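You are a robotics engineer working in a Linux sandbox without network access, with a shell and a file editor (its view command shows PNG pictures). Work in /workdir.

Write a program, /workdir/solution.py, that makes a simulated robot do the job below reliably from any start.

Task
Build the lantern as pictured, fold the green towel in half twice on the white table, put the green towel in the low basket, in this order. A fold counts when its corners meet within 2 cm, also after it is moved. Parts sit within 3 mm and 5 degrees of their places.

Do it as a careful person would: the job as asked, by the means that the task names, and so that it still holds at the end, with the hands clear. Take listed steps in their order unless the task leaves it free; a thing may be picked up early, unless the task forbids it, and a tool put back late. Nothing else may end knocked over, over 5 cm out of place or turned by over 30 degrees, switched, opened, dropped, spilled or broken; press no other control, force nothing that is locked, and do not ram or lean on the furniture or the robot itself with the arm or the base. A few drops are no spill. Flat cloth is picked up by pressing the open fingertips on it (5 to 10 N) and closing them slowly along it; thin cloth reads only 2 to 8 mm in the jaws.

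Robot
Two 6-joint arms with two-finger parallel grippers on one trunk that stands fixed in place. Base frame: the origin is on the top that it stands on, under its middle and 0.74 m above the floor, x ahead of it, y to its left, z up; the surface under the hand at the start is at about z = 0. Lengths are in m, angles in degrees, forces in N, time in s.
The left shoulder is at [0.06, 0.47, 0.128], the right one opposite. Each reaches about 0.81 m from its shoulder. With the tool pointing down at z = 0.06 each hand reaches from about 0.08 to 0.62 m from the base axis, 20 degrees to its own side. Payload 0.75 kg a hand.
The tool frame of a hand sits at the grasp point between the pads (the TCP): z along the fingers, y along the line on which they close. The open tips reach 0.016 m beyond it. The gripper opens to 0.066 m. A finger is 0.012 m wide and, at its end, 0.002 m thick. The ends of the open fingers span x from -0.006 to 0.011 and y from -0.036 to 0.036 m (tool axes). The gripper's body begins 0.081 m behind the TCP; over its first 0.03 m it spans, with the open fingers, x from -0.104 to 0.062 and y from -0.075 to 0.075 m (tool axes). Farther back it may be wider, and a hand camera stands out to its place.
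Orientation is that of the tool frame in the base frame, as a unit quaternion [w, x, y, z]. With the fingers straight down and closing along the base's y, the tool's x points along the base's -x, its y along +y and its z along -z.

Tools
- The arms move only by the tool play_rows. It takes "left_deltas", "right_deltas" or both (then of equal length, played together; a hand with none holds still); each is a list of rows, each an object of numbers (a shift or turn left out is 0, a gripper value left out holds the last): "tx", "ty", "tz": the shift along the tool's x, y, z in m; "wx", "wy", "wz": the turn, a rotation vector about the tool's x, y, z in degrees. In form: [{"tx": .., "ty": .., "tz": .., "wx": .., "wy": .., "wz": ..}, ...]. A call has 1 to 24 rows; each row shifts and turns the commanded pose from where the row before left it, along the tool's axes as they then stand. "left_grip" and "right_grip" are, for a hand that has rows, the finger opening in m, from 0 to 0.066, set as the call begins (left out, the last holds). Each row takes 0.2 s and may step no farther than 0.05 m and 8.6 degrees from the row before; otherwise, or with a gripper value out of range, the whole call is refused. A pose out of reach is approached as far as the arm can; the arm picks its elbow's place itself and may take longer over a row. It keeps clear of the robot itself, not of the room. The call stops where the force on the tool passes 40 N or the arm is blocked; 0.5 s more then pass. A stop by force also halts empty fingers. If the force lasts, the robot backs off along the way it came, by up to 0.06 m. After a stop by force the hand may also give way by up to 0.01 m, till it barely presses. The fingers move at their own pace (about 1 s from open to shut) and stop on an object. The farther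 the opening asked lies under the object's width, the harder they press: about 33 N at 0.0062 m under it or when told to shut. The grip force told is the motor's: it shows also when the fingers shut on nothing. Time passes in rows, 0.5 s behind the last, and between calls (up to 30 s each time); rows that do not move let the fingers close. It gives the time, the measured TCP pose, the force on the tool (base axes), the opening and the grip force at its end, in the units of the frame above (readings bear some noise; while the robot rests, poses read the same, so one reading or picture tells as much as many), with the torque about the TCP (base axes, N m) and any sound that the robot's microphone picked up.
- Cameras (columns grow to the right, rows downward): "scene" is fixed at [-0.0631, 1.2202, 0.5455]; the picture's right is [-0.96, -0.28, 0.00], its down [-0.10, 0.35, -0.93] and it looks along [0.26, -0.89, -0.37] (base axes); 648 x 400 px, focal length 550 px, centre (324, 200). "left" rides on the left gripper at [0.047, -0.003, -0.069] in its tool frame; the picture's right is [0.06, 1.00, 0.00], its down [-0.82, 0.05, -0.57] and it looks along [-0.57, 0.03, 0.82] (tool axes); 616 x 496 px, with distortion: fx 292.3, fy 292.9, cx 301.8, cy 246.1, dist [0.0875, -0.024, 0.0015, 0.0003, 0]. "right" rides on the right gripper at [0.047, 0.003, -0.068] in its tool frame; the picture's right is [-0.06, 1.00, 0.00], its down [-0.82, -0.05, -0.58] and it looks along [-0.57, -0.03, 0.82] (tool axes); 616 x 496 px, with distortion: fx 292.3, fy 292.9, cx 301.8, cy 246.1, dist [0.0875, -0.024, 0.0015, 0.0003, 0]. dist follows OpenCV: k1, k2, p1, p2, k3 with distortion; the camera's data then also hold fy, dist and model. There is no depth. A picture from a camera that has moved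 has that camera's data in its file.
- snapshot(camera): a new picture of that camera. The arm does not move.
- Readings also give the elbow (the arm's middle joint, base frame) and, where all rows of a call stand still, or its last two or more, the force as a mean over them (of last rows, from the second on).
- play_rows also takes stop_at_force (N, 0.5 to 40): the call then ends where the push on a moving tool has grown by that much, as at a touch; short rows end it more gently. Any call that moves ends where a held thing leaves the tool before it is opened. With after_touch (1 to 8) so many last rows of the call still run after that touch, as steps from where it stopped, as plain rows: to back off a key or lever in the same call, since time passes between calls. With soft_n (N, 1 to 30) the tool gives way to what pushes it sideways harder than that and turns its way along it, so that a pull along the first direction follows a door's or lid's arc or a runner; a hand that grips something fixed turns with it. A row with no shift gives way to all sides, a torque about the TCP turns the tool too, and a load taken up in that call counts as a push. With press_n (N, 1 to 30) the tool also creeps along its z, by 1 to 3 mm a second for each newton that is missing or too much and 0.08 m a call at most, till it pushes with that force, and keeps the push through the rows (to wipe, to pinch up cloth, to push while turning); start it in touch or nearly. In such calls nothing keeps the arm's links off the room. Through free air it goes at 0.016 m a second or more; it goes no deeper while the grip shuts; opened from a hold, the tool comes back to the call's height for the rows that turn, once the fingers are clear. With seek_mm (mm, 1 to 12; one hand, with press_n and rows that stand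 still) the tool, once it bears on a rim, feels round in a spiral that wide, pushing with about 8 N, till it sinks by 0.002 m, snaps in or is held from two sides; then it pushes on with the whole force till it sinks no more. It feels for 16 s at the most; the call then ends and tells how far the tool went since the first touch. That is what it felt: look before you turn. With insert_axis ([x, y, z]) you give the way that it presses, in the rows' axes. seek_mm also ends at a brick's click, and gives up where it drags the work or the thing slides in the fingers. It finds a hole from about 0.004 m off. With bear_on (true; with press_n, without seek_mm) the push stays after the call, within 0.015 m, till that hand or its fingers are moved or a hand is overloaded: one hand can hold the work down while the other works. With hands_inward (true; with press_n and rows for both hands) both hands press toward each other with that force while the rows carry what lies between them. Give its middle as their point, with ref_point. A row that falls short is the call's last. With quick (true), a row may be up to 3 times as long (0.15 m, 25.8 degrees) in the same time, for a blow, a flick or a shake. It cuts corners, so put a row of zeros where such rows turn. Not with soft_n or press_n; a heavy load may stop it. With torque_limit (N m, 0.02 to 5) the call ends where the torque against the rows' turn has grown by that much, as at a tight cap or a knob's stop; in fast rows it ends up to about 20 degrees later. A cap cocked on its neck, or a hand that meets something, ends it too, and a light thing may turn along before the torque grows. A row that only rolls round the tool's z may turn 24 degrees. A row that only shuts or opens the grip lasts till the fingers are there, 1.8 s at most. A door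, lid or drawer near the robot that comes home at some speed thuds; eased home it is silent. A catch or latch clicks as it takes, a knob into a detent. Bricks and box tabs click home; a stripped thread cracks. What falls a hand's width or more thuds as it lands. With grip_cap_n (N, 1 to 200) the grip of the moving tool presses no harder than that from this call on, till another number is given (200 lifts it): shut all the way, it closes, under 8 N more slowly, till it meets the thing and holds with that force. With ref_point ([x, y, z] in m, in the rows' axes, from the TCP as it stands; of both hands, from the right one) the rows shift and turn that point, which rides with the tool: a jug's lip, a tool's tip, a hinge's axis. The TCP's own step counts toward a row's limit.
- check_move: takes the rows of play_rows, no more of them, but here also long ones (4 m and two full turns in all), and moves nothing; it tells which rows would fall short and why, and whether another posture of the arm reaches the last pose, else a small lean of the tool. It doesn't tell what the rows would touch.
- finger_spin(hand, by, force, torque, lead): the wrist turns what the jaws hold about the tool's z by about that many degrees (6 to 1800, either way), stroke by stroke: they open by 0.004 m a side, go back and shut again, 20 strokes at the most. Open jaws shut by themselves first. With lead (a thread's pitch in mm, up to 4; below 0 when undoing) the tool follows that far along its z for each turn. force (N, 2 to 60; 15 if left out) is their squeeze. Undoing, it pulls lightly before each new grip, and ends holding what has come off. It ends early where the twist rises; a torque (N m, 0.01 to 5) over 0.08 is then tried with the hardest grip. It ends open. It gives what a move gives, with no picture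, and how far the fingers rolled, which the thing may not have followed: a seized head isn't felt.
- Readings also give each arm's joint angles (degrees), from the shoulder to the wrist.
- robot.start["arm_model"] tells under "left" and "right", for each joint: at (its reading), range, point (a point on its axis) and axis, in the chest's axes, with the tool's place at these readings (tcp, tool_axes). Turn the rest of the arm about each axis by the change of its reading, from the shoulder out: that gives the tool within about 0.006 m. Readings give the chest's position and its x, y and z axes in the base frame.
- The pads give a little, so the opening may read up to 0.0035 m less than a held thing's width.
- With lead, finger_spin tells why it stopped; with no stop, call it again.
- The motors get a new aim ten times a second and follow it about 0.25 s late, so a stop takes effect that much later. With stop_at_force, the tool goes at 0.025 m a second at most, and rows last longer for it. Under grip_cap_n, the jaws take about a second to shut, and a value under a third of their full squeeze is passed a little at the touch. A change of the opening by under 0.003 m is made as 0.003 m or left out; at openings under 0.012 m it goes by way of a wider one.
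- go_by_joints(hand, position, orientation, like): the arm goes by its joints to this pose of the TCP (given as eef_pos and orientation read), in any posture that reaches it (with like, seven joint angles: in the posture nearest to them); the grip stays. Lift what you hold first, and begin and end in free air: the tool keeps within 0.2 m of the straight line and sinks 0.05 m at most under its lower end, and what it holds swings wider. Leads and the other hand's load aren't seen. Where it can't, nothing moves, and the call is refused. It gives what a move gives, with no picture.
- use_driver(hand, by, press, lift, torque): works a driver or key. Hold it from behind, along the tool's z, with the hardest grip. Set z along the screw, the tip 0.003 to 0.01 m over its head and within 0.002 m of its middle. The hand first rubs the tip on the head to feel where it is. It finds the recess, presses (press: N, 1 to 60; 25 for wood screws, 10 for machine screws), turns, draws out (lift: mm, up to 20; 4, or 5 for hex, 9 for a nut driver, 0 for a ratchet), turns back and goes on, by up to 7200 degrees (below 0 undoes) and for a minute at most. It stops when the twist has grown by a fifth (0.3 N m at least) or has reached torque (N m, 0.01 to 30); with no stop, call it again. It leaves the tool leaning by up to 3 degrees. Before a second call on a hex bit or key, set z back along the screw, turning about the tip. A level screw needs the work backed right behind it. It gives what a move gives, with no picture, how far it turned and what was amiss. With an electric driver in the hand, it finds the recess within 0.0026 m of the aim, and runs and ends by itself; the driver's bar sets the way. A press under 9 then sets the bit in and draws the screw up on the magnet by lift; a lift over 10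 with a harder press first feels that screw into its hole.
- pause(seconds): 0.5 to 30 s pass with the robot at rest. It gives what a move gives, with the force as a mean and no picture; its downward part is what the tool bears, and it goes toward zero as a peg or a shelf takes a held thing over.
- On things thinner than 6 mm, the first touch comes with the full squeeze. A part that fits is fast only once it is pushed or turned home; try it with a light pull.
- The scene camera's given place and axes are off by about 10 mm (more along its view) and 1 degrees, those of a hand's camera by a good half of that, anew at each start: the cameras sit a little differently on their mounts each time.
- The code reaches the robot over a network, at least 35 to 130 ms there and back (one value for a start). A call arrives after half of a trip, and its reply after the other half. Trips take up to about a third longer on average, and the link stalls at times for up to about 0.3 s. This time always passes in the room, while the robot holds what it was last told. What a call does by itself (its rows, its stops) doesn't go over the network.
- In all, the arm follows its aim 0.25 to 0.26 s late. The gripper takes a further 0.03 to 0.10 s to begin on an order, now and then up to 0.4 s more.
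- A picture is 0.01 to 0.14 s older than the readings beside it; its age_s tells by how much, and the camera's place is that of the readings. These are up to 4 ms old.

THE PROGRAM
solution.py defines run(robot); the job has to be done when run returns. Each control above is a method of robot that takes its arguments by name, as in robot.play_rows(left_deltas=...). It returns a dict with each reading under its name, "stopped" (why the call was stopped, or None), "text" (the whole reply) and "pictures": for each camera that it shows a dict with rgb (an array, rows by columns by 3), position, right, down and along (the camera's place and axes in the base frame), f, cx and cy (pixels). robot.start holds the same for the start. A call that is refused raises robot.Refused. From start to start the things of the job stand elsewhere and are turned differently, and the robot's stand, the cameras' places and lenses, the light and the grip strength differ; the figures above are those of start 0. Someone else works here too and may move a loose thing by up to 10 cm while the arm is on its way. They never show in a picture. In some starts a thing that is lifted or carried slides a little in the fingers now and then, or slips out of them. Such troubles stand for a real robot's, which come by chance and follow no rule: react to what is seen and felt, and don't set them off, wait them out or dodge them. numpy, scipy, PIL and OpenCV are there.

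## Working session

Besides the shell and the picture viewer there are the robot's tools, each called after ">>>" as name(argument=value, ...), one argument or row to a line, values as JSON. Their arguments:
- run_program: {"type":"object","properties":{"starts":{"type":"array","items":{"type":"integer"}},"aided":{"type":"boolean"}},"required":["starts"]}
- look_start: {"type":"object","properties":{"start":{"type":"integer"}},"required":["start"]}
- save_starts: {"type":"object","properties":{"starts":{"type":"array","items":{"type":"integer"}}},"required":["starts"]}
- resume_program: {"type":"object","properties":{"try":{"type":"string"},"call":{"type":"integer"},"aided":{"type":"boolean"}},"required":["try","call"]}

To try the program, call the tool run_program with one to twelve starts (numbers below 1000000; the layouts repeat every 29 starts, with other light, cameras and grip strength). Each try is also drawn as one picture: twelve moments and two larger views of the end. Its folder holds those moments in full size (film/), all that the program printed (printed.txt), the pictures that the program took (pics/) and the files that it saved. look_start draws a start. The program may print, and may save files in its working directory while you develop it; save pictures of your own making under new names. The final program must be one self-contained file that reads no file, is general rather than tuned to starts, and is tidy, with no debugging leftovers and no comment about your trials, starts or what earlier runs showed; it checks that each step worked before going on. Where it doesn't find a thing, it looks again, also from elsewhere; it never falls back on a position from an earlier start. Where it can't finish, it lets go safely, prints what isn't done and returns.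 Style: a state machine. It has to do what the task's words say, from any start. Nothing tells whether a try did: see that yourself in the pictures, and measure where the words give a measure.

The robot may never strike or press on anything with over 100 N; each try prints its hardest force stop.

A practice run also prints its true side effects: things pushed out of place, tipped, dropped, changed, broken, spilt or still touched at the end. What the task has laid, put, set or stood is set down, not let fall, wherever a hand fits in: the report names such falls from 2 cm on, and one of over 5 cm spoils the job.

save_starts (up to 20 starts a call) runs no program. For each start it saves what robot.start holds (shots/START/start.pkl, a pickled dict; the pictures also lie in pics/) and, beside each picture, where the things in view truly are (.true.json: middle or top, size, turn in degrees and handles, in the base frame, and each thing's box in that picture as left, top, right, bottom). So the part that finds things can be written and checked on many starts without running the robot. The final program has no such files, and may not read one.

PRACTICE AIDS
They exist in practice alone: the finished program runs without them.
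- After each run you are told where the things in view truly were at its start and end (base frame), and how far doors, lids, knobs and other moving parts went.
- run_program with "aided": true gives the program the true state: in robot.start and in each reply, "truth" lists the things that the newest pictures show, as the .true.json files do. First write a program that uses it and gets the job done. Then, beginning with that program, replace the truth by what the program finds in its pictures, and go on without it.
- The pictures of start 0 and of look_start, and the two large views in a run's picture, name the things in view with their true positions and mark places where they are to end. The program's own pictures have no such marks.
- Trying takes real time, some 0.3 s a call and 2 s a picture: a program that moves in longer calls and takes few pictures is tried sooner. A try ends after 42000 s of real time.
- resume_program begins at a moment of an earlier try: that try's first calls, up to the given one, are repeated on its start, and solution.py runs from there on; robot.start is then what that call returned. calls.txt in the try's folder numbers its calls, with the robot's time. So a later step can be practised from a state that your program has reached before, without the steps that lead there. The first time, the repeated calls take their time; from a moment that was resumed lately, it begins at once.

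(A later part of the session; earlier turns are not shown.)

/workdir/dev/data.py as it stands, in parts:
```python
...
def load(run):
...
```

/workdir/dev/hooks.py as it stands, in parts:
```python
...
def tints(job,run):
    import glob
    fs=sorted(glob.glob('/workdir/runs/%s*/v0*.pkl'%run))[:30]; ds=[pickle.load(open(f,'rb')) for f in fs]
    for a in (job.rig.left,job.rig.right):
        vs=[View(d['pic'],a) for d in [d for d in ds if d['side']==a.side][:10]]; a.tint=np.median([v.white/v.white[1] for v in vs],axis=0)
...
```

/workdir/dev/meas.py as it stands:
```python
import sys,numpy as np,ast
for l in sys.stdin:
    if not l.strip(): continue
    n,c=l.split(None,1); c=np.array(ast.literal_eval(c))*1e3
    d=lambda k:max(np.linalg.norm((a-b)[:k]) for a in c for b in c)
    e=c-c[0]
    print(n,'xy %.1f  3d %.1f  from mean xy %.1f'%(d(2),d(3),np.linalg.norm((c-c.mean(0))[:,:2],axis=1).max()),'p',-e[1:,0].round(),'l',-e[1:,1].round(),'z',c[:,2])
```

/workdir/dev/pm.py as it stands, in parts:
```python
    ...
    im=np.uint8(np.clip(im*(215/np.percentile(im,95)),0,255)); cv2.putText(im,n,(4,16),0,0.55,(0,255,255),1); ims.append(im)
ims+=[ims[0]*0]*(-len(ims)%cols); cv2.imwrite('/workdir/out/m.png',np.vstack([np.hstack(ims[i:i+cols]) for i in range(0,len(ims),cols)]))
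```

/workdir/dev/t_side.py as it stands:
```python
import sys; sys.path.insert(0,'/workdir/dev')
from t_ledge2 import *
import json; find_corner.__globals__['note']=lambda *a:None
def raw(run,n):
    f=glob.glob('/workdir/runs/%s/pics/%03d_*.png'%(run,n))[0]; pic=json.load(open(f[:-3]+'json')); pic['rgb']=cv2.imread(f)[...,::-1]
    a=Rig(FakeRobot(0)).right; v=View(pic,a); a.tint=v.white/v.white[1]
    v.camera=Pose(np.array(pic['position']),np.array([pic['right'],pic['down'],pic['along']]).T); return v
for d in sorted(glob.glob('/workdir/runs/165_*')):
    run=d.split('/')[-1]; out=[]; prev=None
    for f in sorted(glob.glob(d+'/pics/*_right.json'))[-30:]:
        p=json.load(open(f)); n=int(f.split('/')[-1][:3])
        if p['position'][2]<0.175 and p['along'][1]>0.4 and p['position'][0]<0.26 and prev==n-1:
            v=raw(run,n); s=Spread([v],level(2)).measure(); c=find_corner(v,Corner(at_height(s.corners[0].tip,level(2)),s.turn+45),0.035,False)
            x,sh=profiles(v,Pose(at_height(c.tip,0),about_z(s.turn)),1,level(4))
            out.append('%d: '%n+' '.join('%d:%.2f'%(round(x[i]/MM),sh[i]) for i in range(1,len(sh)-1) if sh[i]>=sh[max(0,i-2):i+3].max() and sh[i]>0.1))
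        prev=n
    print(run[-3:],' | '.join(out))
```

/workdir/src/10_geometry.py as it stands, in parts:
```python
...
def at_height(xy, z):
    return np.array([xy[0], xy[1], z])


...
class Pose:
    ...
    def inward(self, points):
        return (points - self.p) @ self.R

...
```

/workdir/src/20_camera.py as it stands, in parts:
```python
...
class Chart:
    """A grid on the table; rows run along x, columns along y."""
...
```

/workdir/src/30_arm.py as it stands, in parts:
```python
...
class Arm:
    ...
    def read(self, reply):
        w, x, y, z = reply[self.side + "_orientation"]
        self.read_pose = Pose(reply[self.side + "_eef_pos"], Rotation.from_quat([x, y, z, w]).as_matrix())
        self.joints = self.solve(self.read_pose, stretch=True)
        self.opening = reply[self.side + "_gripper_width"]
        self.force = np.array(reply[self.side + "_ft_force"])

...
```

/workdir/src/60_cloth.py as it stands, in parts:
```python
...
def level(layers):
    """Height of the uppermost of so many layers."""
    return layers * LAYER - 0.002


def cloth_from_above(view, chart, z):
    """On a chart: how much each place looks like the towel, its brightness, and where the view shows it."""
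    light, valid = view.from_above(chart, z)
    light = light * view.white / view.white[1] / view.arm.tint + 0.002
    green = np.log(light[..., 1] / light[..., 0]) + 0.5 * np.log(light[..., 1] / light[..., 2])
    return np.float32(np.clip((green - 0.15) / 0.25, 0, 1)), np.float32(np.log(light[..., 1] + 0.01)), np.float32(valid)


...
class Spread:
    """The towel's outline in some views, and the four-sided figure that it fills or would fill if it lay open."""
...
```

>>> run_program(
  starts=[324,325,326,327,328,329,330,331,332,333,340,352],
)

```text
start 324: the program ran to its end; ended at 709 s after 425 calls; force stops 0; side effects: none; picture: runs/167_start324/film.png
truly, at the start (base frame, m): lantern foot middle [0.223, 0.239, 0.015], turned 168.0 degrees; lantern cup middle [0.195, 0.448, 0.007], turned 112.0 degrees; lantern tealight middle [0.483, 0.372, 0.009], turned -81.0 degrees; lantern glass middle [0.462, 0.284, 0.035], turned 114.0 degrees; lantern band middle [0.557, 0.319, 0.008], turned -179.0 degrees; lantern crown middle [0.346, 0.543, 0.013], turned 6.0 degrees; green towel middle [0.371, -0.012, 0.004], its own corners [[0.238, -0.246, 0.003], [0.378, -0.121, 0.008], [0.489, 0.23, 0.003], [0.402, 0.047, 0.008]], 81% lying open; white table top [0.35, 0.0, 0.0], turned -90.0 degrees; low basket top [0.384, -0.358, 0.004], turned -89.0 degrees; leaflet middle [0.64, -0.022, 0.133], turned -95.0 degrees; low basket middle [0.384, -0.358, 0.034], turned -89.0 degrees; laundry powder box middle [0.7, 0.35, 0.118], turned -90.0 degrees
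truly, at the end (base frame, m): lantern foot middle [0.463, 0.579, 0.015], turned 128.0 degrees; lantern glass middle [0.463, 0.578, 0.059], turned 44.0 degrees; lantern band middle [0.464, 0.579, 0.032], turned -180.0 degrees; lantern crown middle [0.462, 0.578, 0.1], turned -104.0 degrees; green towel middle [0.379, -0.349, 0.016], its own corners [[0.27, -0.293, 0.007], [0.263, -0.292, 0.012], [0.261, -0.289, 0.018], [0.268, -0.285, 0.024]], 27% lying open; white table top [0.35, 0.0, 0.0], turned -90.0 degrees; low basket top [0.384, -0.358, 0.004], turned -89.0 degrees; low basket middle [0.384, -0.358, 0.034], turned -89.0 degrees; parts bin middle [0.395, -0.56, 0.063], turned -90.0 degrees; lid middle [0.7, -0.35, 0.249], turned -90.0 degrees; fabric softener middle [0.7, -0.35, 0.132], turned -90.0 degrees; laundry powder box middle [0.7, 0.35, 0.118], turned -90.0 degrees
Done.

start 325: the program ran to its end; ended at 748 s after 477 calls; force stops 0; side effects: none; picture: runs/167_start325/film.png
truly, at the start (base frame, m): lantern foot middle [0.349, 0.246, 0.015], turned 161.0 degrees; lantern cup middle [0.263, 0.349, 0.007], turned 180.0 degrees; lantern tealight middle [0.229, 0.44, 0.009], turned -58.0 degrees; lantern glass middle [0.45, 0.497, 0.035], turned 28.0 degrees; lantern band middle [0.503, 0.371, 0.008], turned 5.0 degrees; lantern crown middle [0.37, 0.379, 0.013], turned -78.0 degrees; green towel middle [0.371, -0.062, 0.004], its own corners [[0.238, -0.296, 0.003], [0.378, -0.171, 0.008], [0.489, 0.18, 0.003], [0.402, -0.003, 0.008]], 81% lying open; white table top [0.35, -0.05, 0.0], turned -90.0 degrees; low basket top [0.432, -0.413, 0.004], turned -90.0 degrees; leaflet middle [0.635, -0.053, 0.133],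 turned -92.0 degrees; laundry powder box middle [0.7, 0.3, 0.118], turned -90.0 degrees; low basket middle [0.432, -0.413, 0.034], turned -90.0 degrees
truly, at the end (base frame, m): lantern foot middle [0.329, 0.491, 0.015], turned -159.0 degrees; lantern glass middle [0.33, 0.491, 0.059], turned -2.0 degrees; lantern band middle [0.33, 0.491, 0.032], turned 102.0 degrees; lantern crown middle [0.33, 0.492, 0.1], turned -47.0 degrees; green towel middle [0.417, -0.401, 0.016], its own corners [[0.306, -0.342, 0.007], [0.298, -0.349, 0.009], [0.295, -0.346, 0.017], [0.305, -0.337, 0.024]], 27% lying open; white table top [0.35, -0.05, 0.0], turned -90.0 degrees; low basket top [0.432, -0.413, 0.004], turned -90.0 degrees; low basket middle [0.432, -0.413, 0.034], turned -90.0 degrees; parts bin middle [0.395, -0.61, 0.063], turned -90.0 degrees; lid middle [0.7, -0.4, 0.249], turned -90.0 degrees; parts bin middle [0.65, 0.51, 0.063], turned -90.0 degrees; fabric softener middle [0.7, -0.4, 0.132], turned -90.0 degrees; laundry powder box middle [0.7, 0.3, 0.118], turned -90.0 degrees
truly, parts that move: washing machine start button slides from 0 (shut) to 2 (open) mm: -0 at the start, -0 to -0 on the way, -0 at the end
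Done.

start 326: the program ran to its end; ended at 1137 s after 731 calls; force stops 0; side effects: none; picture: runs/167_start326/film.png
truly, at the start (base frame, m): lantern foot middle [0.139, 0.131, 0.015], turned 148.0 degrees; lantern cup middle [0.267, 0.408, 0.007], turned -86.0 degrees; lantern tealight middle [0.35, 0.235, 0.009], turned -60.0 degrees; lantern glass middle [0.539, 0.197, 0.035], turned 154.0 degrees; lantern band middle [0.445, 0.315, 0.008], turned 156.0 degrees; lantern crown middle [0.174, 0.343, 0.013], turned 86.0 degrees; green towel middle [0.371, -0.112, 0.004], its own corners [[0.237, -0.346, 0.003], [0.378, -0.221, 0.008], [0.489, 0.13, 0.003], [0.402, -0.053, 0.008]], 81% lying open; white table top [0.35, -0.1, 0.0], turned -90.0 degrees; low basket top [0.407, -0.45, 0.004], turned -89.0 degrees; leaflet middle [0.653, -0.1, 0.133], turned -87.0 degrees; low basket middle [0.407, -0.45, 0.034], turned -89.0 degrees; lid middle [0.7, -0.45, 0.249], turned -90.0 degrees; laundry powder box middle [0.7, 0.25, 0.118], turned -90.0 degrees; fabric softener middle [0.7, -0.45, 0.132], turned -90.0 degrees
truly, at the end (base frame, m): lantern foot middle [0.378, 0.42, 0.015], turned -142.0 degrees; lantern glass middle [0.378, 0.42, 0.059], turned 174.0 degrees; lantern band middle [0.379, 0.421, 0.032], turned 172.0 degrees; lantern crown middle [0.378, 0.42, 0.1], turned 129.0 degrees; green towel middle [0.401, -0.421, 0.018], its own corners [[0.344, -0.355, 0.044], [0.314, -0.355, 0.034], [0.29, -0.356, 0.042], [0.296, -0.356, 0.065]], 27% lying open; white table top [0.35, -0.1, 0.0], turned -90.0 degrees; low basket top [0.405, -0.445, 0.004], turned -89.0 degrees; low basket middle [0.405, -0.445, 0.034],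 turned -89.0 degrees; parts bin middle [0.395, -0.66, 0.063], turned -90.0 degrees; lid middle [0.7, -0.45, 0.249], turned -90.0 degrees; parts bin middle [0.65, 0.46, 0.063], turned -90.0 degrees; fabric softener middle [0.7, -0.45, 0.132], turned -90.0 degrees
truly, parts that move: washing machine start button slides from 0 (shut) to 2 (open) mm: -0 at the start, -0 to -0 on the way, -0 at the end
pick_part: a finger has come down on the glass
pick_part: a finger has come down on the glass
pick_part: a finger has come down on the glass
pick_part: the fingers have missed the band
pick_part: the fingers have missed the band
pick_up_towel: the fingers have not caught all layers
pick_up_towel: the lowest layer has stayed on the table
pick_up_towel: the lowest layer has stayed on the table
Done.

start 327: the program ran to its end; ended at 971 s after 594 calls; force stops 0; side effects: none; picture: runs/167_start327/film.png
truly, at the start (base frame, m): lantern foot middle [0.117, 0.14, 0.015], turned 4.0 degrees; lantern cup middle [0.349, 0.216, 0.007], turned -60.0 degrees; lantern tealight middle [0.499, 0.31, 0.009], turned -14.0 degrees; lantern glass middle [0.501, 0.219, 0.035], turned 113.0 degrees; lantern band middle [0.291, 0.386, 0.008], turned 102.0 degrees; lantern crown middle [0.021, 0.237, 0.013], turned -83.0 degrees; green towel middle [0.343, -0.126, 0.004], its own corners [[0.21, -0.36, 0.003], [0.351, -0.235, 0.008], [0.461, 0.116, 0.003], [0.374, -0.067, 0.008]], 81% lying open; white table top [0.35, -0.1, 0.0], turned -90.0 degrees; low basket top [0.459, -0.453, 0.004], turned -87.0 degrees; leaflet middle [0.638, -0.085, 0.133], turned -92.0 degrees; laundry powder box middle [0.7, 0.25, 0.118], turned -90.0 degrees; low basket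 middle [0.459, -0.453, 0.034], turned -87.0 degrees
truly, at the end (base frame, m): lantern foot middle [0.408, 0.436, 0.015], turned 77.0 degrees; lantern glass middle [0.41, 0.436, 0.059], turned 144.0 degrees; lantern band middle [0.409, 0.436, 0.032], turned 107.0 degrees; lantern crown middle [0.41, 0.436, 0.1], turned 6.0 degrees; green towel middle [0.443, -0.438, 0.016], its own corners [[0.32, -0.378, 0.007], [0.312, -0.383, 0.011], [0.335, -0.377, 0.02], [0.343, -0.374, 0.026]], 27% lying open; white table top [0.35, -0.1, 0.0], turned -90.0 degrees; low basket top [0.459, -0.453, 0.004], turned -87.0 degrees; low basket middle [0.459, -0.453, 0.034], turned -87.0 degrees; parts bin middle [0.395, -0.66, 0.063], turned -90.0 degrees; parts bin middle [0.65, 0.46, 0.063], turned -90.0 degrees; fabric softener middle [0.7, -0.45, 0.132], turned -90.0 degrees
truly, parts that move: washing machine start button slides from 0 (shut) to 2 (open) mm: -0 at the start, -0 to -0 on the way, -0 at the end
survey: some of the lantern's parts are not in sight
place_foot: stopped in row 4 (left hand): the held thing left the tool
place_foot: the foot has been moved
pick_part: the tealight has been moved
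pick_part: the fingers have missed the band
pick_part: the fingers have missed the band
pick_part: the fingers have missed the band
pick_part: stopped in row 5 (left hand): the held thing left the tool
Not done: the corners of the towel are not seen to meet

start 328: the program ran to its end; ended at 681 s after 408 calls; force stops 0; side effects: none; picture: runs/167_start328/film.png
truly, at the start (base frame, m): lantern foot middle [0.141, 0.184, 0.015], turned -78.0 degrees; lantern cup middle [0.386, 0.445, 0.007], turned -2.0 degrees; lantern tealight middle [0.081, 0.289, 0.009], turned 32.0 degrees; lantern glass middle [0.552, 0.216, 0.035], turned -13.0 degrees; lantern band middle [0.272, 0.33, 0.008], turned -168.0 degrees; lantern crown middle [0.343, 0.22, 0.013], turned 152.0 degrees; green towel middle [0.371, -0.112, 0.004], its own corners [[0.237, -0.346, 0.003], [0.378, -0.221, 0.008], [0.489, 0.13, 0.003], [0.402, -0.053, 0.008]], 81% lying open; white table top [0.35, -0.1, 0.0], turned -90.0 degrees; low basket top [0.389, -0.456, 0.004], turned -91.0 degrees; leaflet middle [0.656, -0.125, 0.133], turned -90.0 degrees; laundry powder box middle [0.7, 0.25, 0.118], turned -90.0 degrees; low basket middle [0.389, -0.456, 0.034], turned -91.0 degrees
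truly, at the end (base frame, m): lantern foot middle [0.281, 0.449, 0.015], turned -7.0 degrees; lantern glass middle [0.281, 0.448, 0.059], turned 7.0 degrees; lantern band middle [0.28, 0.448, 0.032], turned -117.0 degrees; lantern crown middle [0.281, 0.448, 0.1], turned -169.0 degrees; green towel middle [0.388, -0.44, 0.016], its own corners [[0.283, -0.367, 0.007], [0.277, -0.364, 0.012], [0.277, -0.377, 0.02], [0.288, -0.373, 0.028]], 27% lying open; white table top [0.35, -0.1, 0.0], turned -90.0 degrees; low basket top [0.389, -0.456, 0.004], turned -91.0 degrees; low basket middle [0.389, -0.456, 0.034], turned -91.0 degrees; parts bin middle [0.395, -0.66, 0.063], turned -90.0 degrees; lid middle [0.7, -0.45, 0.249], turned -90.0 degrees; fabric softener middle [0.7, -0.45, 0.132], turned -90.0 degrees; parts bin middle [0.65, 0.46, 0.063], turned -90.0 degrees
truly, parts that move: washing machine start button slides from 0 (shut) to 2 (open) mm: -0 at the start, -0 to -0 on the way, -0 at the end
pick_part: a finger has come down on the glass
Done.

start 329: the program ran to its end; ended at 941 s after 540 calls; force stops 0; side effects: none; picture: runs/167_start329/film.png
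truly, at the start (base frame, m): lantern foot middle [0.25, 0.448, 0.015], turned -96.0 degrees; lantern cup middle [0.178, 0.316, 0.007], turned -46.0 degrees; lantern tealight middle [0.347, 0.594, 0.009], turned -167.0 degrees; lantern glass middle [0.366, 0.498, 0.035], turned 93.0 degrees; lantern band middle [0.582, 0.505, 0.008], turned 28.0 degrees; lantern crown middle [0.404, 0.37, 0.013], turned 5.0 degrees; green towel middle [0.371, 0.088, 0.004], its own corners [[0.237, -0.146, 0.003], [0.378, -0.021, 0.008], [0.489, 0.33, 0.003], [0.402, 0.147, 0.008]], 81% lying open; white table top [0.35, 0.1, 0.0], turned -90.0 degrees; low basket top [0.366, -0.256, 0.004], turned -89.0 degrees; parts bin middle [0.395, -0.46, 0.063], turned -90.0 degrees; low basket middle [0.366, -0.256, 0.034], turned -89.0 degrees; parts bin middle [0.65, -0.46, 0.063], turned -90.0 degrees; lid middle [0.7, -0.25, 0.249], turned -90.0 degrees; fabric softener middle [0.7, -0.25, 0.132], turned -90.0 degrees; laundry powder box middle [0.7, 0.45, 0.118], turned -90.0 degrees
truly, at the end (base frame, m): lantern foot middle [0.231, 0.631, 0.015], turned -45.0 degrees; lantern glass middle [0.231, 0.631, 0.059], turned 132.0 degrees; lantern band middle [0.231, 0.632, 0.032], turned -161.0 degrees; lantern crown middle [0.231, 0.63, 0.1], turned 61.0 degrees; green towel middle [0.345, -0.24, 0.017], its own corners [[0.252, -0.168, 0.014], [0.232, -0.169, 0.016], [0.245, -0.168, 0.027], [0.249, -0.168, 0.038]], 26% lying open; white table top [0.35, 0.1, 0.0], turned -90.0 degrees; low basket top [0.366, -0.256, 0.004], turned -89.0 degrees; parts bin middle [0.395, -0.46, 0.063], turned -90.0 degrees; low basket middle [0.366, -0.256, 0.034], turned -89.0 degrees; parts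 bin middle [0.65, -0.46, 0.063], turned -90.0 degrees; laundry powder box middle [0.7, 0.45, 0.118], turned -90.0 degrees
truly, parts that move: washing machine start button slides from 0 (shut) to 2 (open) mm: -0 at the start, -0 to -0 on the way, -0 at the end; washing machine power button slides from 0 (shut) to 2 (open) mm: -0 at the start, -0 to -0 on the way, -0 at the end
pick_up_towel: the lowest layer has stayed on the table
pick_up_towel: the lowest layer has stayed on the table
Done.

start 330: the program ran to its end; ended at 649 s after 400 calls; force stops 0; side effects: none; picture: runs/167_start330/film.png
truly, at the start (base frame, m): lantern foot middle [0.186, 0.151, 0.015], turned 120.0 degrees; lantern cup middle [0.523, 0.125, 0.007], turned -84.0 degrees; lantern tealight middle [0.304, 0.174, 0.009], turned 174.0 degrees; lantern glass middle [0.411, 0.269, 0.035], turned -107.0 degrees; lantern band middle [0.347, 0.455, 0.008], turned 5.0 degrees; lantern crown middle [0.53, 0.238, 0.013], turned -146.0 degrees; green towel middle [0.371, -0.112, 0.004], its own corners [[0.238, -0.346, 0.003], [0.378, -0.221, 0.008], [0.489, 0.13, 0.003], [0.402, -0.053, 0.008]], 81% lying open; white table top [0.35, -0.1, 0.0], turned -90.0 degrees; low basket top [0.377, -0.463, 0.004], turned -90.0 degrees; leaflet middle [0.661, -0.131, 0.133], turned -91.0 degrees; low basket middle [0.377, -0.463, 0.034], turned -90.0 degrees; laundry powder box middle [0.7, 0.25, 0.118], turned -90.0 degrees
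truly, at the end (base frame, m): lantern foot middle [0.242, 0.388, 0.015], turned 160.0 degrees; lantern tealight middle [0.242, 0.388, 0.037], turned -167.0 degrees; lantern glass middle [0.243, 0.388, 0.059], turned -97.0 degrees; lantern band middle [0.243, 0.387, 0.032], turned -17.0 degrees; lantern crown middle [0.243, 0.388, 0.1], turned -157.0 degrees; green towel middle [0.369, -0.456, 0.016], its own corners [[0.259, -0.387, 0.007], [0.251, -0.393, 0.009], [0.258, -0.392, 0.019], [0.264, -0.388, 0.025]], 27% lying open; white table top [0.35, -0.1, 0.0], turned -90.0 degrees; low basket top [0.377, -0.463, 0.004], turned -90.0 degrees; low basket middle [0.377, -0.463, 0.034], turned -90.0 degrees; parts bin middle [0.395, -0.66, 0.063], turned -90.0 degrees; lid middle [0.7, -0.45, 0.249], turned -90.0 degrees; parts bin middle [0.65, 0.46, 0.063], turned -90.0 degrees; fabric softener middle [0.7, -0.45, 0.132], turned -90.0 degrees
truly, parts that move: washing machine start button slides from 0 (shut) to 2 (open) mm: -0 at the start, -0 to -0 on the way, -0 at the end
Done.

start 331: the program ran to its end; ended at 786 s after 480 calls; force stops 0; side effects: none; picture: runs/167_start331/film.png
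truly, at the start (base frame, m): lantern foot middle [0.16, 0.131, 0.015], turned -118.0 degrees; lantern cup middle [0.277, 0.189, 0.007], turned 27.0 degrees; lantern tealight middle [0.507, 0.17, 0.009], turned -15.0 degrees; lantern glass middle [0.342, 0.339, 0.035], turned 134.0 degrees; lantern band middle [0.543, 0.304, 0.008], turned -126.0 degrees; lantern crown middle [0.166, 0.352, 0.013], turned 25.0 degrees; green towel middle [0.328, -0.108, 0.004], its own corners [[0.206, -0.348, 0.003], [0.341, -0.217, 0.008], [0.435, 0.139, 0.003], [0.357, -0.047, 0.008]], 81% lying open; white table top [0.35, -0.1, 0.0], turned -90.0 degrees; low basket top [0.364, -0.455, 0.004], turned -88.0 degrees; leaflet middle [0.644, -0.091, 0.133], turned -88.0 degrees; low basket middle [0.364, -0.455, 0.034], turned -88.0 degrees; laundry powder box middle [0.7, 0.25, 0.118], turned -90.0 degrees
truly, at the end (base frame, m): lantern foot middle [0.413, 0.437, 0.015], turned -44.0 degrees; lantern glass middle [0.413, 0.438, 0.059], turned 154.0 degrees; lantern band middle [0.413, 0.438, 0.032], turned -23.0 degrees; lantern crown middle [0.413, 0.438, 0.1], turned 65.0 degrees; green towel middle [0.328, -0.45, 0.016], its own corners [[0.206, -0.401, 0.007], [0.193, -0.413, 0.007], [0.209, -0.404, 0.02], [0.213, -0.408, 0.028]], 27% lying open; white table top [0.35, -0.1, 0.0], turned -90.0 degrees; low basket top [0.361, -0.454, 0.004], turned -88.0 degrees; low basket middle [0.361, -0.454, 0.034], turned -88.0 degrees; parts bin middle [0.395, -0.66, 0.063], turned -90.0 degrees; parts bin middle [0.65, 0.46, 0.063], turned -90.0 degrees; fabric softener middle [0.7, -0.45, 0.132], turned -90.0 degrees
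truly, parts that move: washing machine start button slides from 0 (shut) to 2 (open) mm: -0 at the start, -0 to -0 on the way, -0 at the end
pick_part: the fingers have missed the band
Not done: the corners of the towel are not seen to meet

start 332: the program ran to its end; ended at 786 s after 487 calls; force stops 0; side effects: none; picture: runs/167_start332/film.png
truly, at the start (base frame, m): lantern foot middle [0.314, 0.181, 0.015], turned -98.0 degrees; lantern cup middle [0.3, 0.396, 0.007], turned 127.0 degrees; lantern tealight middle [0.38, 0.299, 0.009], turned 3.0 degrees; lantern glass middle [0.47, 0.228, 0.035], turned -88.0 degrees; lantern band middle [0.474, 0.323, 0.008], turned -30.0 degrees; lantern crown middle [0.202, 0.253, 0.013], turned -41.0 degrees; green towel middle [0.387, -0.113, 0.004], its own corners [[0.254, -0.347, 0.003], [0.395, -0.222, 0.008], [0.505, 0.129, 0.003], [0.418, -0.054, 0.008]], 81% lying open; white table top [0.35, -0.1, 0.0], turned -90.0 degrees; low basket top [0.399, -0.453, 0.004], turned -90.0 degrees; leaflet middle [0.648, -0.105, 0.133], turned -93.0 degrees; laundry powder box middle [0.7, 0.25, 0.118], turned -90.0 degrees; parts bin middle [0.65, 0.46, 0.063], turned -90.0 degrees; low basket middle [0.399, -0.453, 0.034], turned -90.0 degrees
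truly, at the end (base frame, m): lantern foot middle [0.407, 0.431, 0.015], turned -59.0 degrees; lantern glass middle [0.408, 0.43, 0.059], turned -58.0 degrees; lantern band middle [0.408, 0.431, 0.032], turned -7.0 degrees; lantern crown middle [0.408, 0.431, 0.1], turned 8.0 degrees; green towel middle [0.397, -0.448, 0.017], its own corners [[0.3, -0.382, 0.007], [0.294, -0.375, 0.012], [0.28, -0.377, 0.016], [0.287, -0.377, 0.025]], 26% lying open; white table top [0.35, -0.1, 0.0], turned -90.0 degrees; low basket top [0.399, -0.453, 0.004], turned -90.0 degrees; low basket middle [0.399, -0.453, 0.034], turned -90.0 degrees; parts bin middle [0.395, -0.66, 0.063], turned -90.0 degrees; parts bin middle [0.65, 0.46, 0.063], turned -90.0 degrees; fabric softener middle [0.7, -0.45, 0.132], turned -90.0 degrees
truly, parts that move: washing machine start button slides from 0 (shut) to 2 (open) mm: -0 at the start, -0 to -0 on the way, -0 at the end
pick_part: the fingers have missed the band
pick_part: the fingers have missed the band
pick_up_towel: the fingers have not caught all layers
Done.

start 333: the program ran to its end; ended at 839 s after 514 calls; force stops 0; side effects: none; picture: runs/167_start333/film.png
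truly, at the start (base frame, m): lantern foot middle [0.416, 0.208, 0.015], turned -89.0 degrees; lantern cup middle [0.208, 0.188, 0.007], turned -88.0 degrees; lantern tealight middle [0.214, 0.041, 0.009], turned 145.0 degrees; lantern glass middle [0.154, 0.304, 0.035], turned 5.0 degrees; lantern band middle [0.316, 0.342, 0.008], turned 150.0 degrees; lantern crown middle [0.524, 0.315, 0.013], turned 101.0 degrees; green towel middle [0.388, -0.112, 0.004], its own corners [[0.251, -0.344, 0.003], [0.394, -0.221, 0.008], [0.509, 0.128, 0.003], [0.42, -0.054, 0.008]], 81% lying open; white table top [0.35, -0.1, 0.0], turned -90.0 degrees; low basket top [0.405, -0.469, 0.004], turned -91.0 degrees; leaflet middle [0.654, -0.117, 0.133], turned -86.0 degrees; laundry powder box middle [0.7, 0.25, 0.118], turned -90.0 degrees; low basket middle [0.405, -0.469, 0.034], turned -91.0 degrees
truly, at the end (base frame, m): lantern foot middle [0.406, 0.434, 0.015], turned -58.0 degrees; lantern glass middle [0.407, 0.435, 0.059], turned 54.0 degrees; lantern band middle [0.407, 0.435, 0.032], turned 178.0 degrees; lantern crown middle [0.408, 0.434, 0.1], turned -168.0 degrees; green towel middle [0.398, -0.469, 0.017], its own corners [[0.291, -0.401, 0.01], [0.278, -0.415, 0.007], [0.284, -0.414, 0.024], [0.288, -0.409, 0.031]], 26% lying open; white table top [0.35, -0.1, 0.0], turned -90.0 degrees; low basket top [0.405, -0.469, 0.004], turned -91.0 degrees; low basket middle [0.405, -0.469, 0.034], turned -91.0 degrees; parts bin middle [0.395, -0.66, 0.063], turned -90.0 degrees; parts bin middle [0.65, 0.46, 0.063], turned -90.0 degrees; fabric softener middle [0.7, -0.45, 0.132], turned -90.0 degrees
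truly, parts that move: washing machine start button slides from 0 (shut) to 2 (open) mm: -0 at the start, -0 to -0 on the way, -0 at the end
check_part: the tealight does not sit in its place
Done.

start 340: the program ran to its end; ended at 687 s after 423 calls; force stops 0; side effects: none; picture: runs/167_start340/film.png
truly, at the start (base frame, m): lantern foot middle [0.119, 0.318, 0.015], turned 5.0 degrees; lantern cup middle [0.241, 0.079, 0.007], turned 42.0 degrees; lantern tealight middle [0.21, 0.384, 0.009], turned 93.0 degrees; lantern glass middle [0.519, 0.24, 0.035], turned -7.0 degrees; lantern band middle [0.409, 0.28, 0.008], turned 72.0 degrees; lantern crown middle [0.259, 0.266, 0.013], turned -70.0 degrees; green towel middle [0.375, -0.123, 0.004], its own corners [[0.245, -0.359, 0.003], [0.384, -0.232, 0.008], [0.49, 0.121, 0.003], [0.406, -0.063, 0.008]], 81% lying open; white table top [0.35, -0.1, 0.0], turned -90.0 degrees; low basket top [0.399, -0.456, 0.004], turned -87.0 degrees; leaflet middle [0.628, -0.101, 0.133], turned -91.0 degrees; laundry powder box middle [0.7, 0.25, 0.118], turned -90.0 degrees; parts bin middle [0.65, 0.46, 0.063], turned -90.0 degrees; low basket middle [0.399, -0.456, 0.034], turned -87.0 degrees
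truly, at the end (base frame, m): lantern foot middle [0.32, 0.403, 0.015], turned 59.0 degrees; lantern glass middle [0.322, 0.403, 0.059], turned 13.0 degrees; lantern band middle [0.321, 0.403, 0.032], turned 93.0 degrees; lantern crown middle [0.323, 0.403, 0.1], turned -40.0 degrees; green towel middle [0.394, -0.445, 0.019], its own corners [[0.294, -0.383, 0.007], [0.284, -0.384, 0.011], [0.275, -0.39, 0.013], [0.282, -0.383, 0.023]], 26% lying open; white table top [0.35, -0.1, 0.0], turned -90.0 degrees; low basket top [0.399, -0.456, 0.004], turned -87.0 degrees; low basket middle [0.399, -0.456, 0.034], turned -87.0 degrees; parts bin middle [0.395, -0.66, 0.063], turned -90.0 degrees; lid middle [0.7, -0.45, 0.249], turned -90.0 degrees; washing machine start button middle [0.213, 0.745, 0.021], slid to -0.0 (shut 0.0, open 0.002); parts bin middle [0.65, 0.46, 0.063], turned -90.0 degrees; fabric softener middle [0.7, -0.45, 0.132], turned -90.0 degrees
truly, parts that move: washing machine start button slides from 0 (shut) to 2 (open) mm: -0 at the start, -0 to -0 on the way, -0 at the end
pick_part: stopped in row 5 (left hand): the held thing left the tool
Done.

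start 352: the program ran to its end; ended at 838 s after 508 calls; force stops 0; side effects: none; picture: runs/167_start352/film.png
truly, at the start (base frame, m): lantern foot middle [0.289, 0.175, 0.015], turned -179.0 degrees; lantern cup middle [0.455, 0.324, 0.007], turned 58.0 degrees; lantern tealight middle [0.44, 0.204, 0.009], turned 66.0 degrees; lantern glass middle [0.55, 0.311, 0.035], turned 105.0 degrees; lantern crown middle [0.239, 0.35, 0.013], turned -5.0 degrees; green towel middle [0.405, -0.105, 0.004], its own corners [[0.269, -0.337, 0.003], [0.411, -0.214, 0.008], [0.526, 0.136, 0.003], [0.437, -0.046, 0.008]], 81% lying open; white table top [0.35, -0.1, 0.0], turned -90.0 degrees; low basket top [0.455, -0.468, 0.004], turned -91.0 degrees; leaflet middle [0.66, -0.116, 0.133], turned -89.0 degrees; laundry powder box middle [0.7, 0.25, 0.118], turned -90.0 degrees; parts bin middle [0.65, 0.46, 0.063], turned -90.0 degrees; low basket middle [0.455, -0.468, 0.034], turned -91.0 degrees
truly, at the end (base frame, m): lantern foot middle [0.333, 0.429, 0.015], turned -129.0 degrees; lantern glass middle [0.334, 0.43, 0.059], turned 108.0 degrees; lantern band middle [0.334, 0.429, 0.032], turned -174.0 degrees; lantern crown middle [0.335, 0.43, 0.1], turned 44.0 degrees; green towel middle [0.443, -0.436, 0.023], its own corners [[0.348, -0.395, 0.009], [0.365, -0.375, 0.082], [0.354, -0.382, 0.078], [0.353, -0.386, 0.085]], 24% lying open; white table top [0.35, -0.1, 0.0], turned -90.0 degrees; low basket top [0.45, -0.469, 0.004], turned -90.0 degrees; low basket middle [0.45, -0.469, 0.034], turned -90.0 degrees; parts bin middle [0.395, -0.66, 0.063], turned -90.0 degrees; parts bin middle [0.65, 0.46, 0.063], turned -90.0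 degrees; fabric softener middle [0.7, -0.45, 0.132], turned -90.0 degrees
truly, parts that move: washing machine start button slides from 0 (shut) to 2 (open) mm: -0 at the start, -0 to -0 on the way, -0 at the end
pick_up_towel: the lowest layer has stayed on the table
pick_up_towel: the lowest layer has stayed on the table
pick_up_towel: the lowest layer has stayed on the table
Done.
```

```bash
cd /workdir && cat > out/c167.txt <<'E'
324 [[0.27, -0.293, 0.007], [0.263, -0.292, 0.012], [0.261, -0.289, 0.018], [0.268, -0.285, 0.024]]
325 [[0.306, -0.342, 0.007], [0.298, -0.349, 0.009], [0.295, -0.346, 0.017], [0.305, -0.337, 0.024]]
326 [[0.344, -0.355, 0.044], [0.314, -0.355, 0.034], [0.29, -0.356, 0.042], [0.296, -0.356, 0.065]]
327 [[0.32, -0.378, 0.007], [0.312, -0.383, 0.011], [0.335, -0.377, 0.02], [0.343, -0.374, 0.026]]
328 [[0.283, -0.367, 0.007], [0.277, -0.364, 0.012], [0.277, -0.377, 0.02], [0.288, -0.373, 0.028]]
329 [[0.252, -0.168, 0.014], [0.232, -0.169, 0.016], [0.245, -0.168, 0.027], [0.249, -0.168, 0.038]]
330 [[0.259, -0.387, 0.007], [0.251, -0.393, 0.009], [0.258, -0.392, 0.019], [0.264, -0.388, 0.025]]
331 [[0.206, -0.401, 0.007], [0.193, -0.413, 0.007], [0.209, -0.404, 0.02], [0.213, -0.408, 0.028]]
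332 [[0.3, -0.382, 0.007], [0.294, -0.375, 0.012], [0.28, -0.377, 0.016], [0.287, -0.377, 0.025]]
333 [[0.291, -0.401, 0.01], [0.278, -0.415, 0.007], [0.284, -0.414, 0.024], [0.288, -0.409, 0.031]]
340 [[0.294, -0.383, 0.007], [0.284, -0.384, 0.011], [0.275, -0.39, 0.013], [0.282, -0.383, 0.023]]
352 [[0.348, -0.395, 0.009], [0.365, -0.375, 0.082], [0.354, -0.382, 0.078], [0.353, -0.386, 0.085]]
E
python3 dev/meas.py < out/c167.txt | cut -c1-12,40-; cat > dev/t_pick.py <<'E'
# the towel's state before each pick-up, from the pictures of tidy runs
src=open('/workdir/dev/t_side.py').read().split('for d in sorted')[0]; exec(src)
def picks(d):
    fs=sorted(glob.glob(d+'/pics/*.json')); ns=[int(f.split('/')[-1][:3]) for f in fs]; seq=''; out=[]
    first=max(i for i,f in enumerate(fs) if 'left' in f and json.load(open(f))['position'][2]<0.2)
    for i in range(first+1,len(fs)-1):
        p=json.load(open(fs[i])); n=ns[i]; acts=ns[i+1]>n+8
        if p['position'][2]>0.29 and acts: seq+='s'
        elif p['position'][2]<0.175 and p['along'][1]>-0.4 and acts:
            if ns[i-1]==n-1: seq+='E' if p['along'][0]>0.45 else 'S'
            else: seq+='P%d '%n; out.append(n)
    return seq,out
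if __name__=='__main__':
    for d in sorted(sum([glob.glob('/workdir/runs/%s_*'%a) for a in sys.argv[1:]],[])): print(d[-3:],picks(d)[0],end='| ')
E
python3 dev/t_pick.py 165 166 167
```

```text
324 xy 9.8   [7. 9. 2.] l [-1. -4. -8.] z [ 7. 12. 18. 24.]
325 xy 13.9 p [ 8. 11.  1.] l [ 7.  4. -5.] z [ 7.  9. 17. 24.]
326 xy 54.0  p [30. 54. 48.] l [-0.  1.  1.] z [44. 34. 42. 65.]
327 xy 32.3  p [  8. -15. -23.] l [ 5. -1. -4.] z [ 7. 11. 20. 26.]
328 xy 14.2 p [ 6.  6. -5.] l [-3. 10.  6.] z [ 7. 12. 20. 28.]
329 xy 20.0  p [20.  7.  3.] l [ 1. -0. -0.] z [14. 16. 27. 38.]
330 xy 13.9 p [ 8.  1. -5.] l [6. 5. 1.] z [ 7.  9. 19. 25.]
331 xy 20.6  p [13. -3. -7.] l [12.  3.  7.] z [ 7.  7. 20. 28.]
332 xy 20.6  p [ 6. 20. 13.] l [-7. -5. -5.] z [ 7. 12. 16. 25.]
333 xy 19.1  p [13.  7.  3.] l [14. 13.  8.] z [10.  7. 24. 31.]
340 xy 20.2  p [10. 19. 12.] l [ 1.  7. -0.] z [ 7. 11. 13. 23.]
352 xy 26.2  p [-17.  -6.  -5.] l [-20. -13.  -9.] z [ 9. 82. 78. 85.]
300 EEsP601 | 301 P393 | 302 ESSsP478 | 303 SP415 | 304 SP448 | 305 ESP452 | 306 EEsP463 | 307 EP405 | 308 SP516 | 309 EP435 S| 310 ESP432 | 311 EP442 | 312 EEsP572 | 313 EP403 | 314 EEEsP486 | 315 EEP445 | 316 EEsP458 | 317 P441 | 318 EP420 | 319 EP475 | 320 ESSSP543 | 321 SP451 | 322 SP423 | 323 EESSP459 sESP536 | 324 ESP418 | 325 EEP428 P456 | 326 EESP520 EEP588 sEEESP716 P753 | 327 EEESP596 | 328 ESSP420 | 329 SP412 P458 sP523 SS| 330 EP395 | 331 EP440 | 332 ESP448 EP499 | 333 EESSP510 | 340 EP433 | 352 P401 P436 sP486 P523 | 
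```

```bash
cd /workdir && cat > dev/crops.py <<'E'
# crops.py cols run:n[+k] ... : crops round the towel in pictures of any run
import sys,glob,cv2,numpy as np
ims=[]
for a in sys.argv[2:]:
    run,n=a.split(':'); n,k=(n.split('+')+['0'])[:2]; fs=sorted(glob.glob('/workdir/runs/%s/pics/*.png'%run.replace('_','_start')))
    f=fs[[int(x.split('/')[-1][:3]) for x in fs].index(int(n))+int(k)]
    im=cv2.rotate(cv2.imread(f),cv2.ROTATE_180); im=np.uint8(np.clip(im*(225/np.percentile(im,95)),0,255))[150:470,170:470].copy()
    cv2.putText(im,run[-3:]+' '+f.split('/')[-1][:3],(4,16),0,0.55,(0,255,255),1); ims.append(im)
cols=int(sys.argv[1]); ims+=[ims[0]*0]*(-len(ims)%cols); cv2.imwrite('/workdir/out/m.png',np.vstack([np.hstack(ims[i:i+cols]) for i in range(0,len(ims),cols)]))
E
python3 dev/crops.py 4 167_352:401 167_352:401+1 167_329:412 167_329:412+1 167_326:520 167_326:588+1 167_332:448 167_327:596
```

```text
(no output)
```

View /workdir/out/m.png

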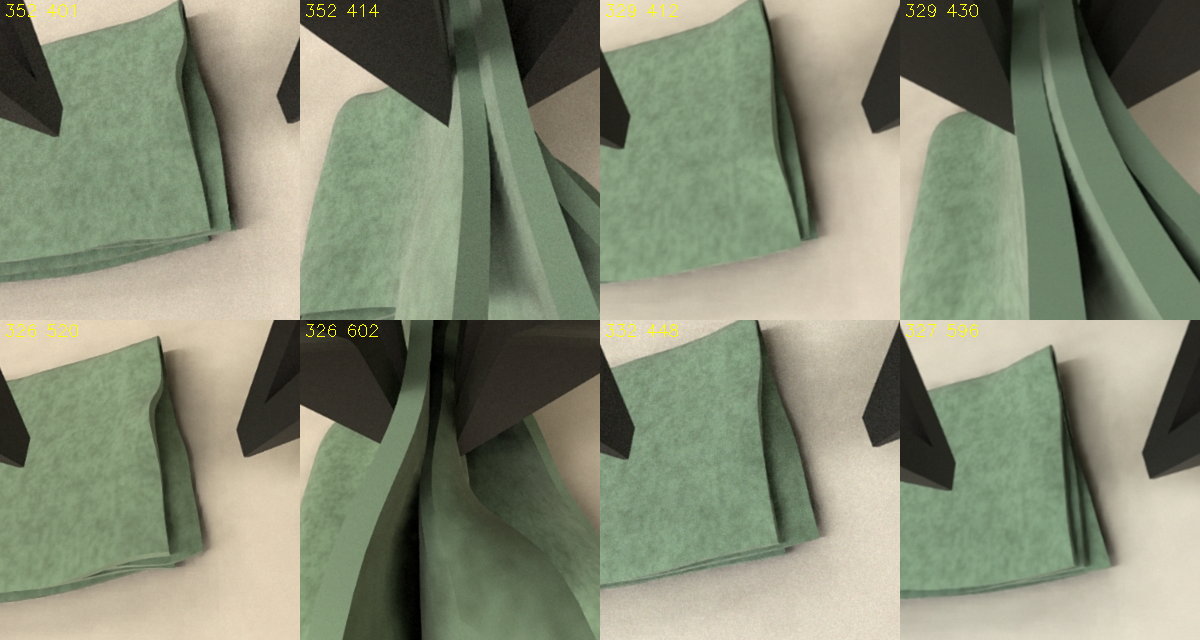

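```bash
cd /workdir && cat > dev/t_left.py <<'E'
exec(open('/workdir/dev/t_pick.py').read().split("if __name__")[0])
def lifts(*runs):
    for d in sorted(sum([glob.glob('/workdir/runs/%s*'%a) for a in runs],[])):
        run=d.split('/')[-1]; ns=[int(f.split('/')[-1][:3]) for f in sorted(glob.glob(d+'/pics/*.json'))]
        for n in picks(d)[1]:
            m=ns[ns.index(n)+1]; w=raw(run,m)
            if not 0.17<w.camera.p[2]<0.25: continue
            v=raw(run,n); s=Spread([v],level(2)); yield run,m,at_height(s.rim[(s.rim@[1,1]).argmin()],0),w
if __name__=='__main__':
    ims=[]
    for run,m,tip,w in lifts('165','166','167','155_start298'):
        strip=tip+[0.05,0.043,0]; g,_,val=cloth_from_above(w,Chart(strip-(0.03,0.012,0),strip+(0.03,0.012,0),0.002),level(1)); print(run[-3:],m,'%.2f'%((g*val).sum()/val.sum()),end=' | ')
        if (run[-3:],m) in (('352',414),('329',430),('326',602)) or run[-3:]=='298' and m<620 or run[-3:] in('324','330'):
            im=cv2.imread(glob.glob('/workdir/runs/%s/pics/%03d_*.png'%(run,m))[0]); P=w.camera.inward(strip+np.array([[-.03,-.012,0],[.03,-.012,0],[.03,.012,0],[-.03,.012,0]]))
            cv2.polylines(im,[np.int32(P[:,:2]/P[:,2:]*w.focal+w.centre)],True,(0,0,255),2); im=cv2.resize(cv2.rotate(im,cv2.ROTATE_180),None,fx=0.6,fy=0.6,interpolation=cv2.INTER_AREA); cv2.putText(im,'%s %d'%(run[-3:],m),(4,16),0,0.55,(0,255,255),1); ims.append(im)
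    ims+=[ims[0]*0]*(-len(ims)%3); cv2.imwrite('/workdir/out/m.png',np.vstack([np.hstack(ims[i:i+3]) for i in range(0,len(ims),3)]))
E
python3 dev/t_left.py
```

```text
Traceback (most recent call last):
  File "/workdir/dev/t_left.py", line 11, in <module>
    for run,m,tip,w in lifts('165','166','167','155_start298'):
                       ~~~~~^^^^^^^^^^^^^^^^^^^^^^^^^^^^^^^^^^
  File "/workdir/dev/t_left.py", line 6, in lifts
    m=ns[ns.index(n)+1]; w=raw(run,m)
                           ~~~^^^^^^^
  File "<string>", line 6, in raw
  File "/workdir/src/20_camera.py", line 48, in __init__
    self.focal = np.array([picture["f"], picture["fy"]])
                                         ~~~~~~~^^^^^^
KeyError: 'fy'
```

View /workdir/out/m.png

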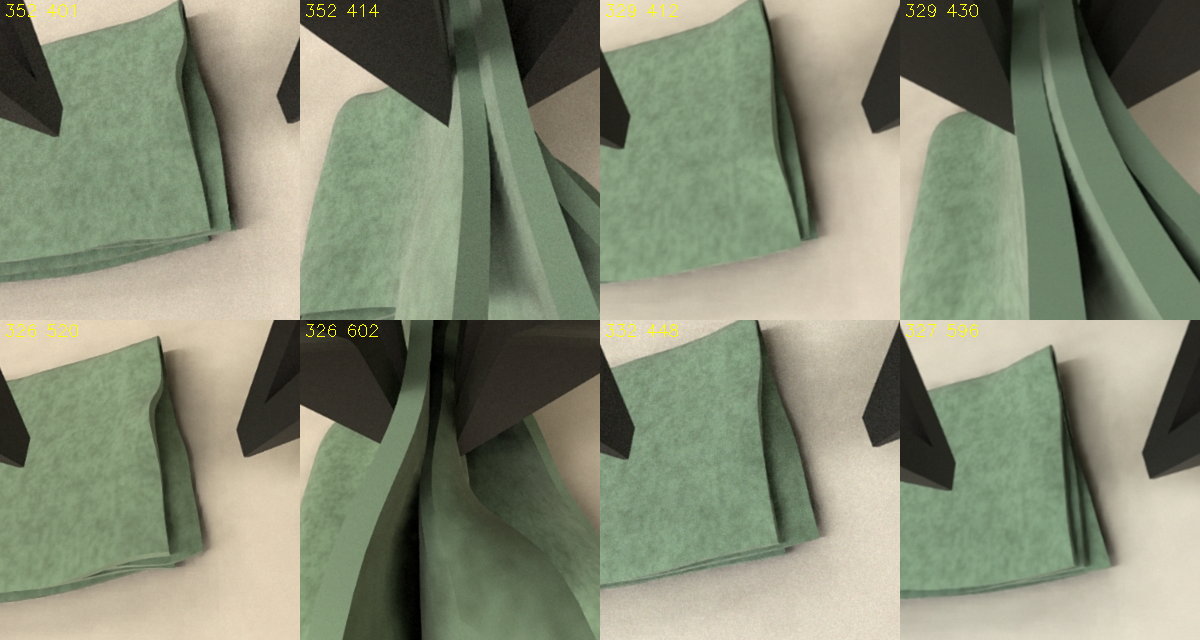

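```bash
cd /workdir && sed -i "s#/pics/\*.json#/pics/*t.json#" dev/t_left.py dev/t_pick.py && python3 dev/t_left.py
```

```text
298 606 1.00 | 298 717 1.00 | 300 615 0.00 | 301 410 0.00 | 302 492 0.15 | 303 431 0.00 | 304 464 0.00 | 305 467 0.00 | 306 479 0.00 | 307 420 0.00 | 308 532 0.00 | 309 450 0.00 | 310 449 0.00 | 311 458 0.00 | 312 586 0.00 | 313 415 0.00 | 314 499 0.00 | 315 462 0.00 | 316 472 0.00 | 317 456 0.00 | 318 433 0.00 | 319 489 0.12 | 320 557 0.00 | 321 466 0.00 | 322 436 0.03 | 323 549 0.01 | 324 435 0.00 | 325 470 0.00 | 326 602 0.93 | 326 731 0.46 | 326 768 0.00 | 327 611 0.00 | 328 433 0.00 | 329 430 0.91 | 329 473 0.99 | 329 539 0.00 | 330 411 0.00 | 331 455 0.00 | 332 517 0.03 | 333 527 0.00 | 340 451 0.03 | 352 414 0.65 | 352 449 1.00 | 352 501 0.93 | 352 537 0.58 | 
```

View /workdir/out/m.png

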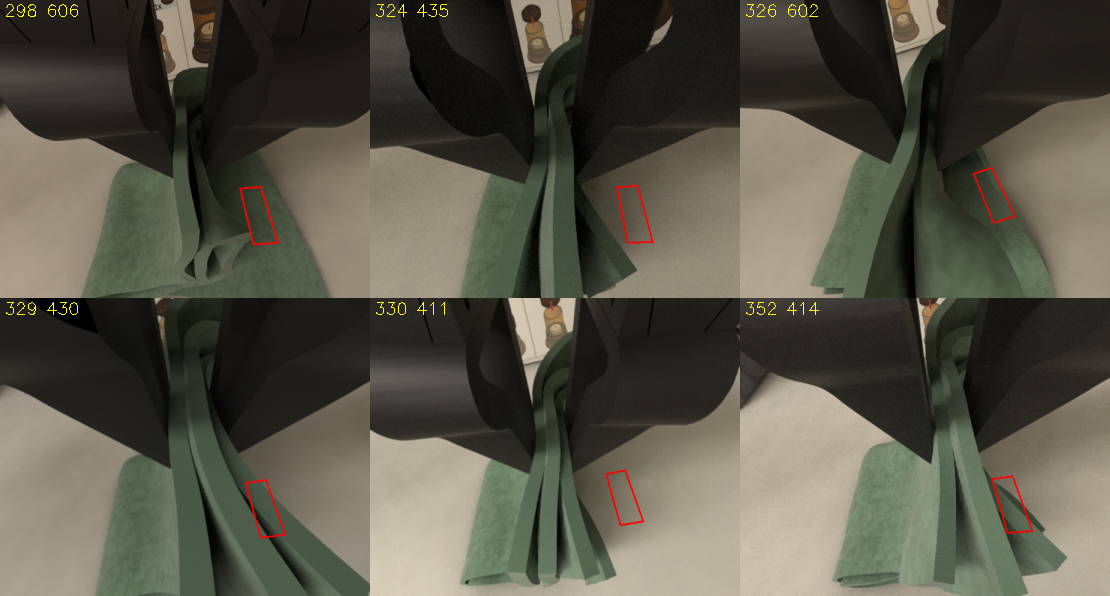

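```bash
cd /workdir && cp -r src bak_src_20 && python3 - <<'E'
import glob,json
for s in (331,327,340,332):
    print(s,' '.join('%s:%d,%d'%(f.split('/')[-1][:3],*[round(x*1e3) for x in json.load(open(f))['position'][0:3:2]]) for f in sorted(glob.glob('/workdir/runs/167_start%d/pics/*t.json'%s))[-11:]))
E
L=$(ls runs/167_start331/pics | tail -1 | cut -c1-3); python3 dev/crops.py 4 167_331:440 167_331:$L+-6 167_331:$L+-2 167_331:$L
```

```text
331 469:320,331 471:224,155 472:224,155 486:221,154 487:221,154 500:212,155 501:212,155 514:205,154 515:205,155 526:198,157 527:198,157
327 596:183,158 611:194,208 614:438,406 616:515,406 618:361,408 624:280,309 626:417,309 628:317,157 629:317,157 644:317,158 645:317,158
340 430:183,162 431:183,162 433:176,157 451:196,206 454:378,410 456:460,408 458:300,408 465:215,319 467:354,324 469:260,159 470:260,159
332 494:153,165 496:152,158 497:152,158 499:168,172 517:205,220 520:378,415 522:459,417 529:214,330 531:351,332 533:267,166 534:267,166
```

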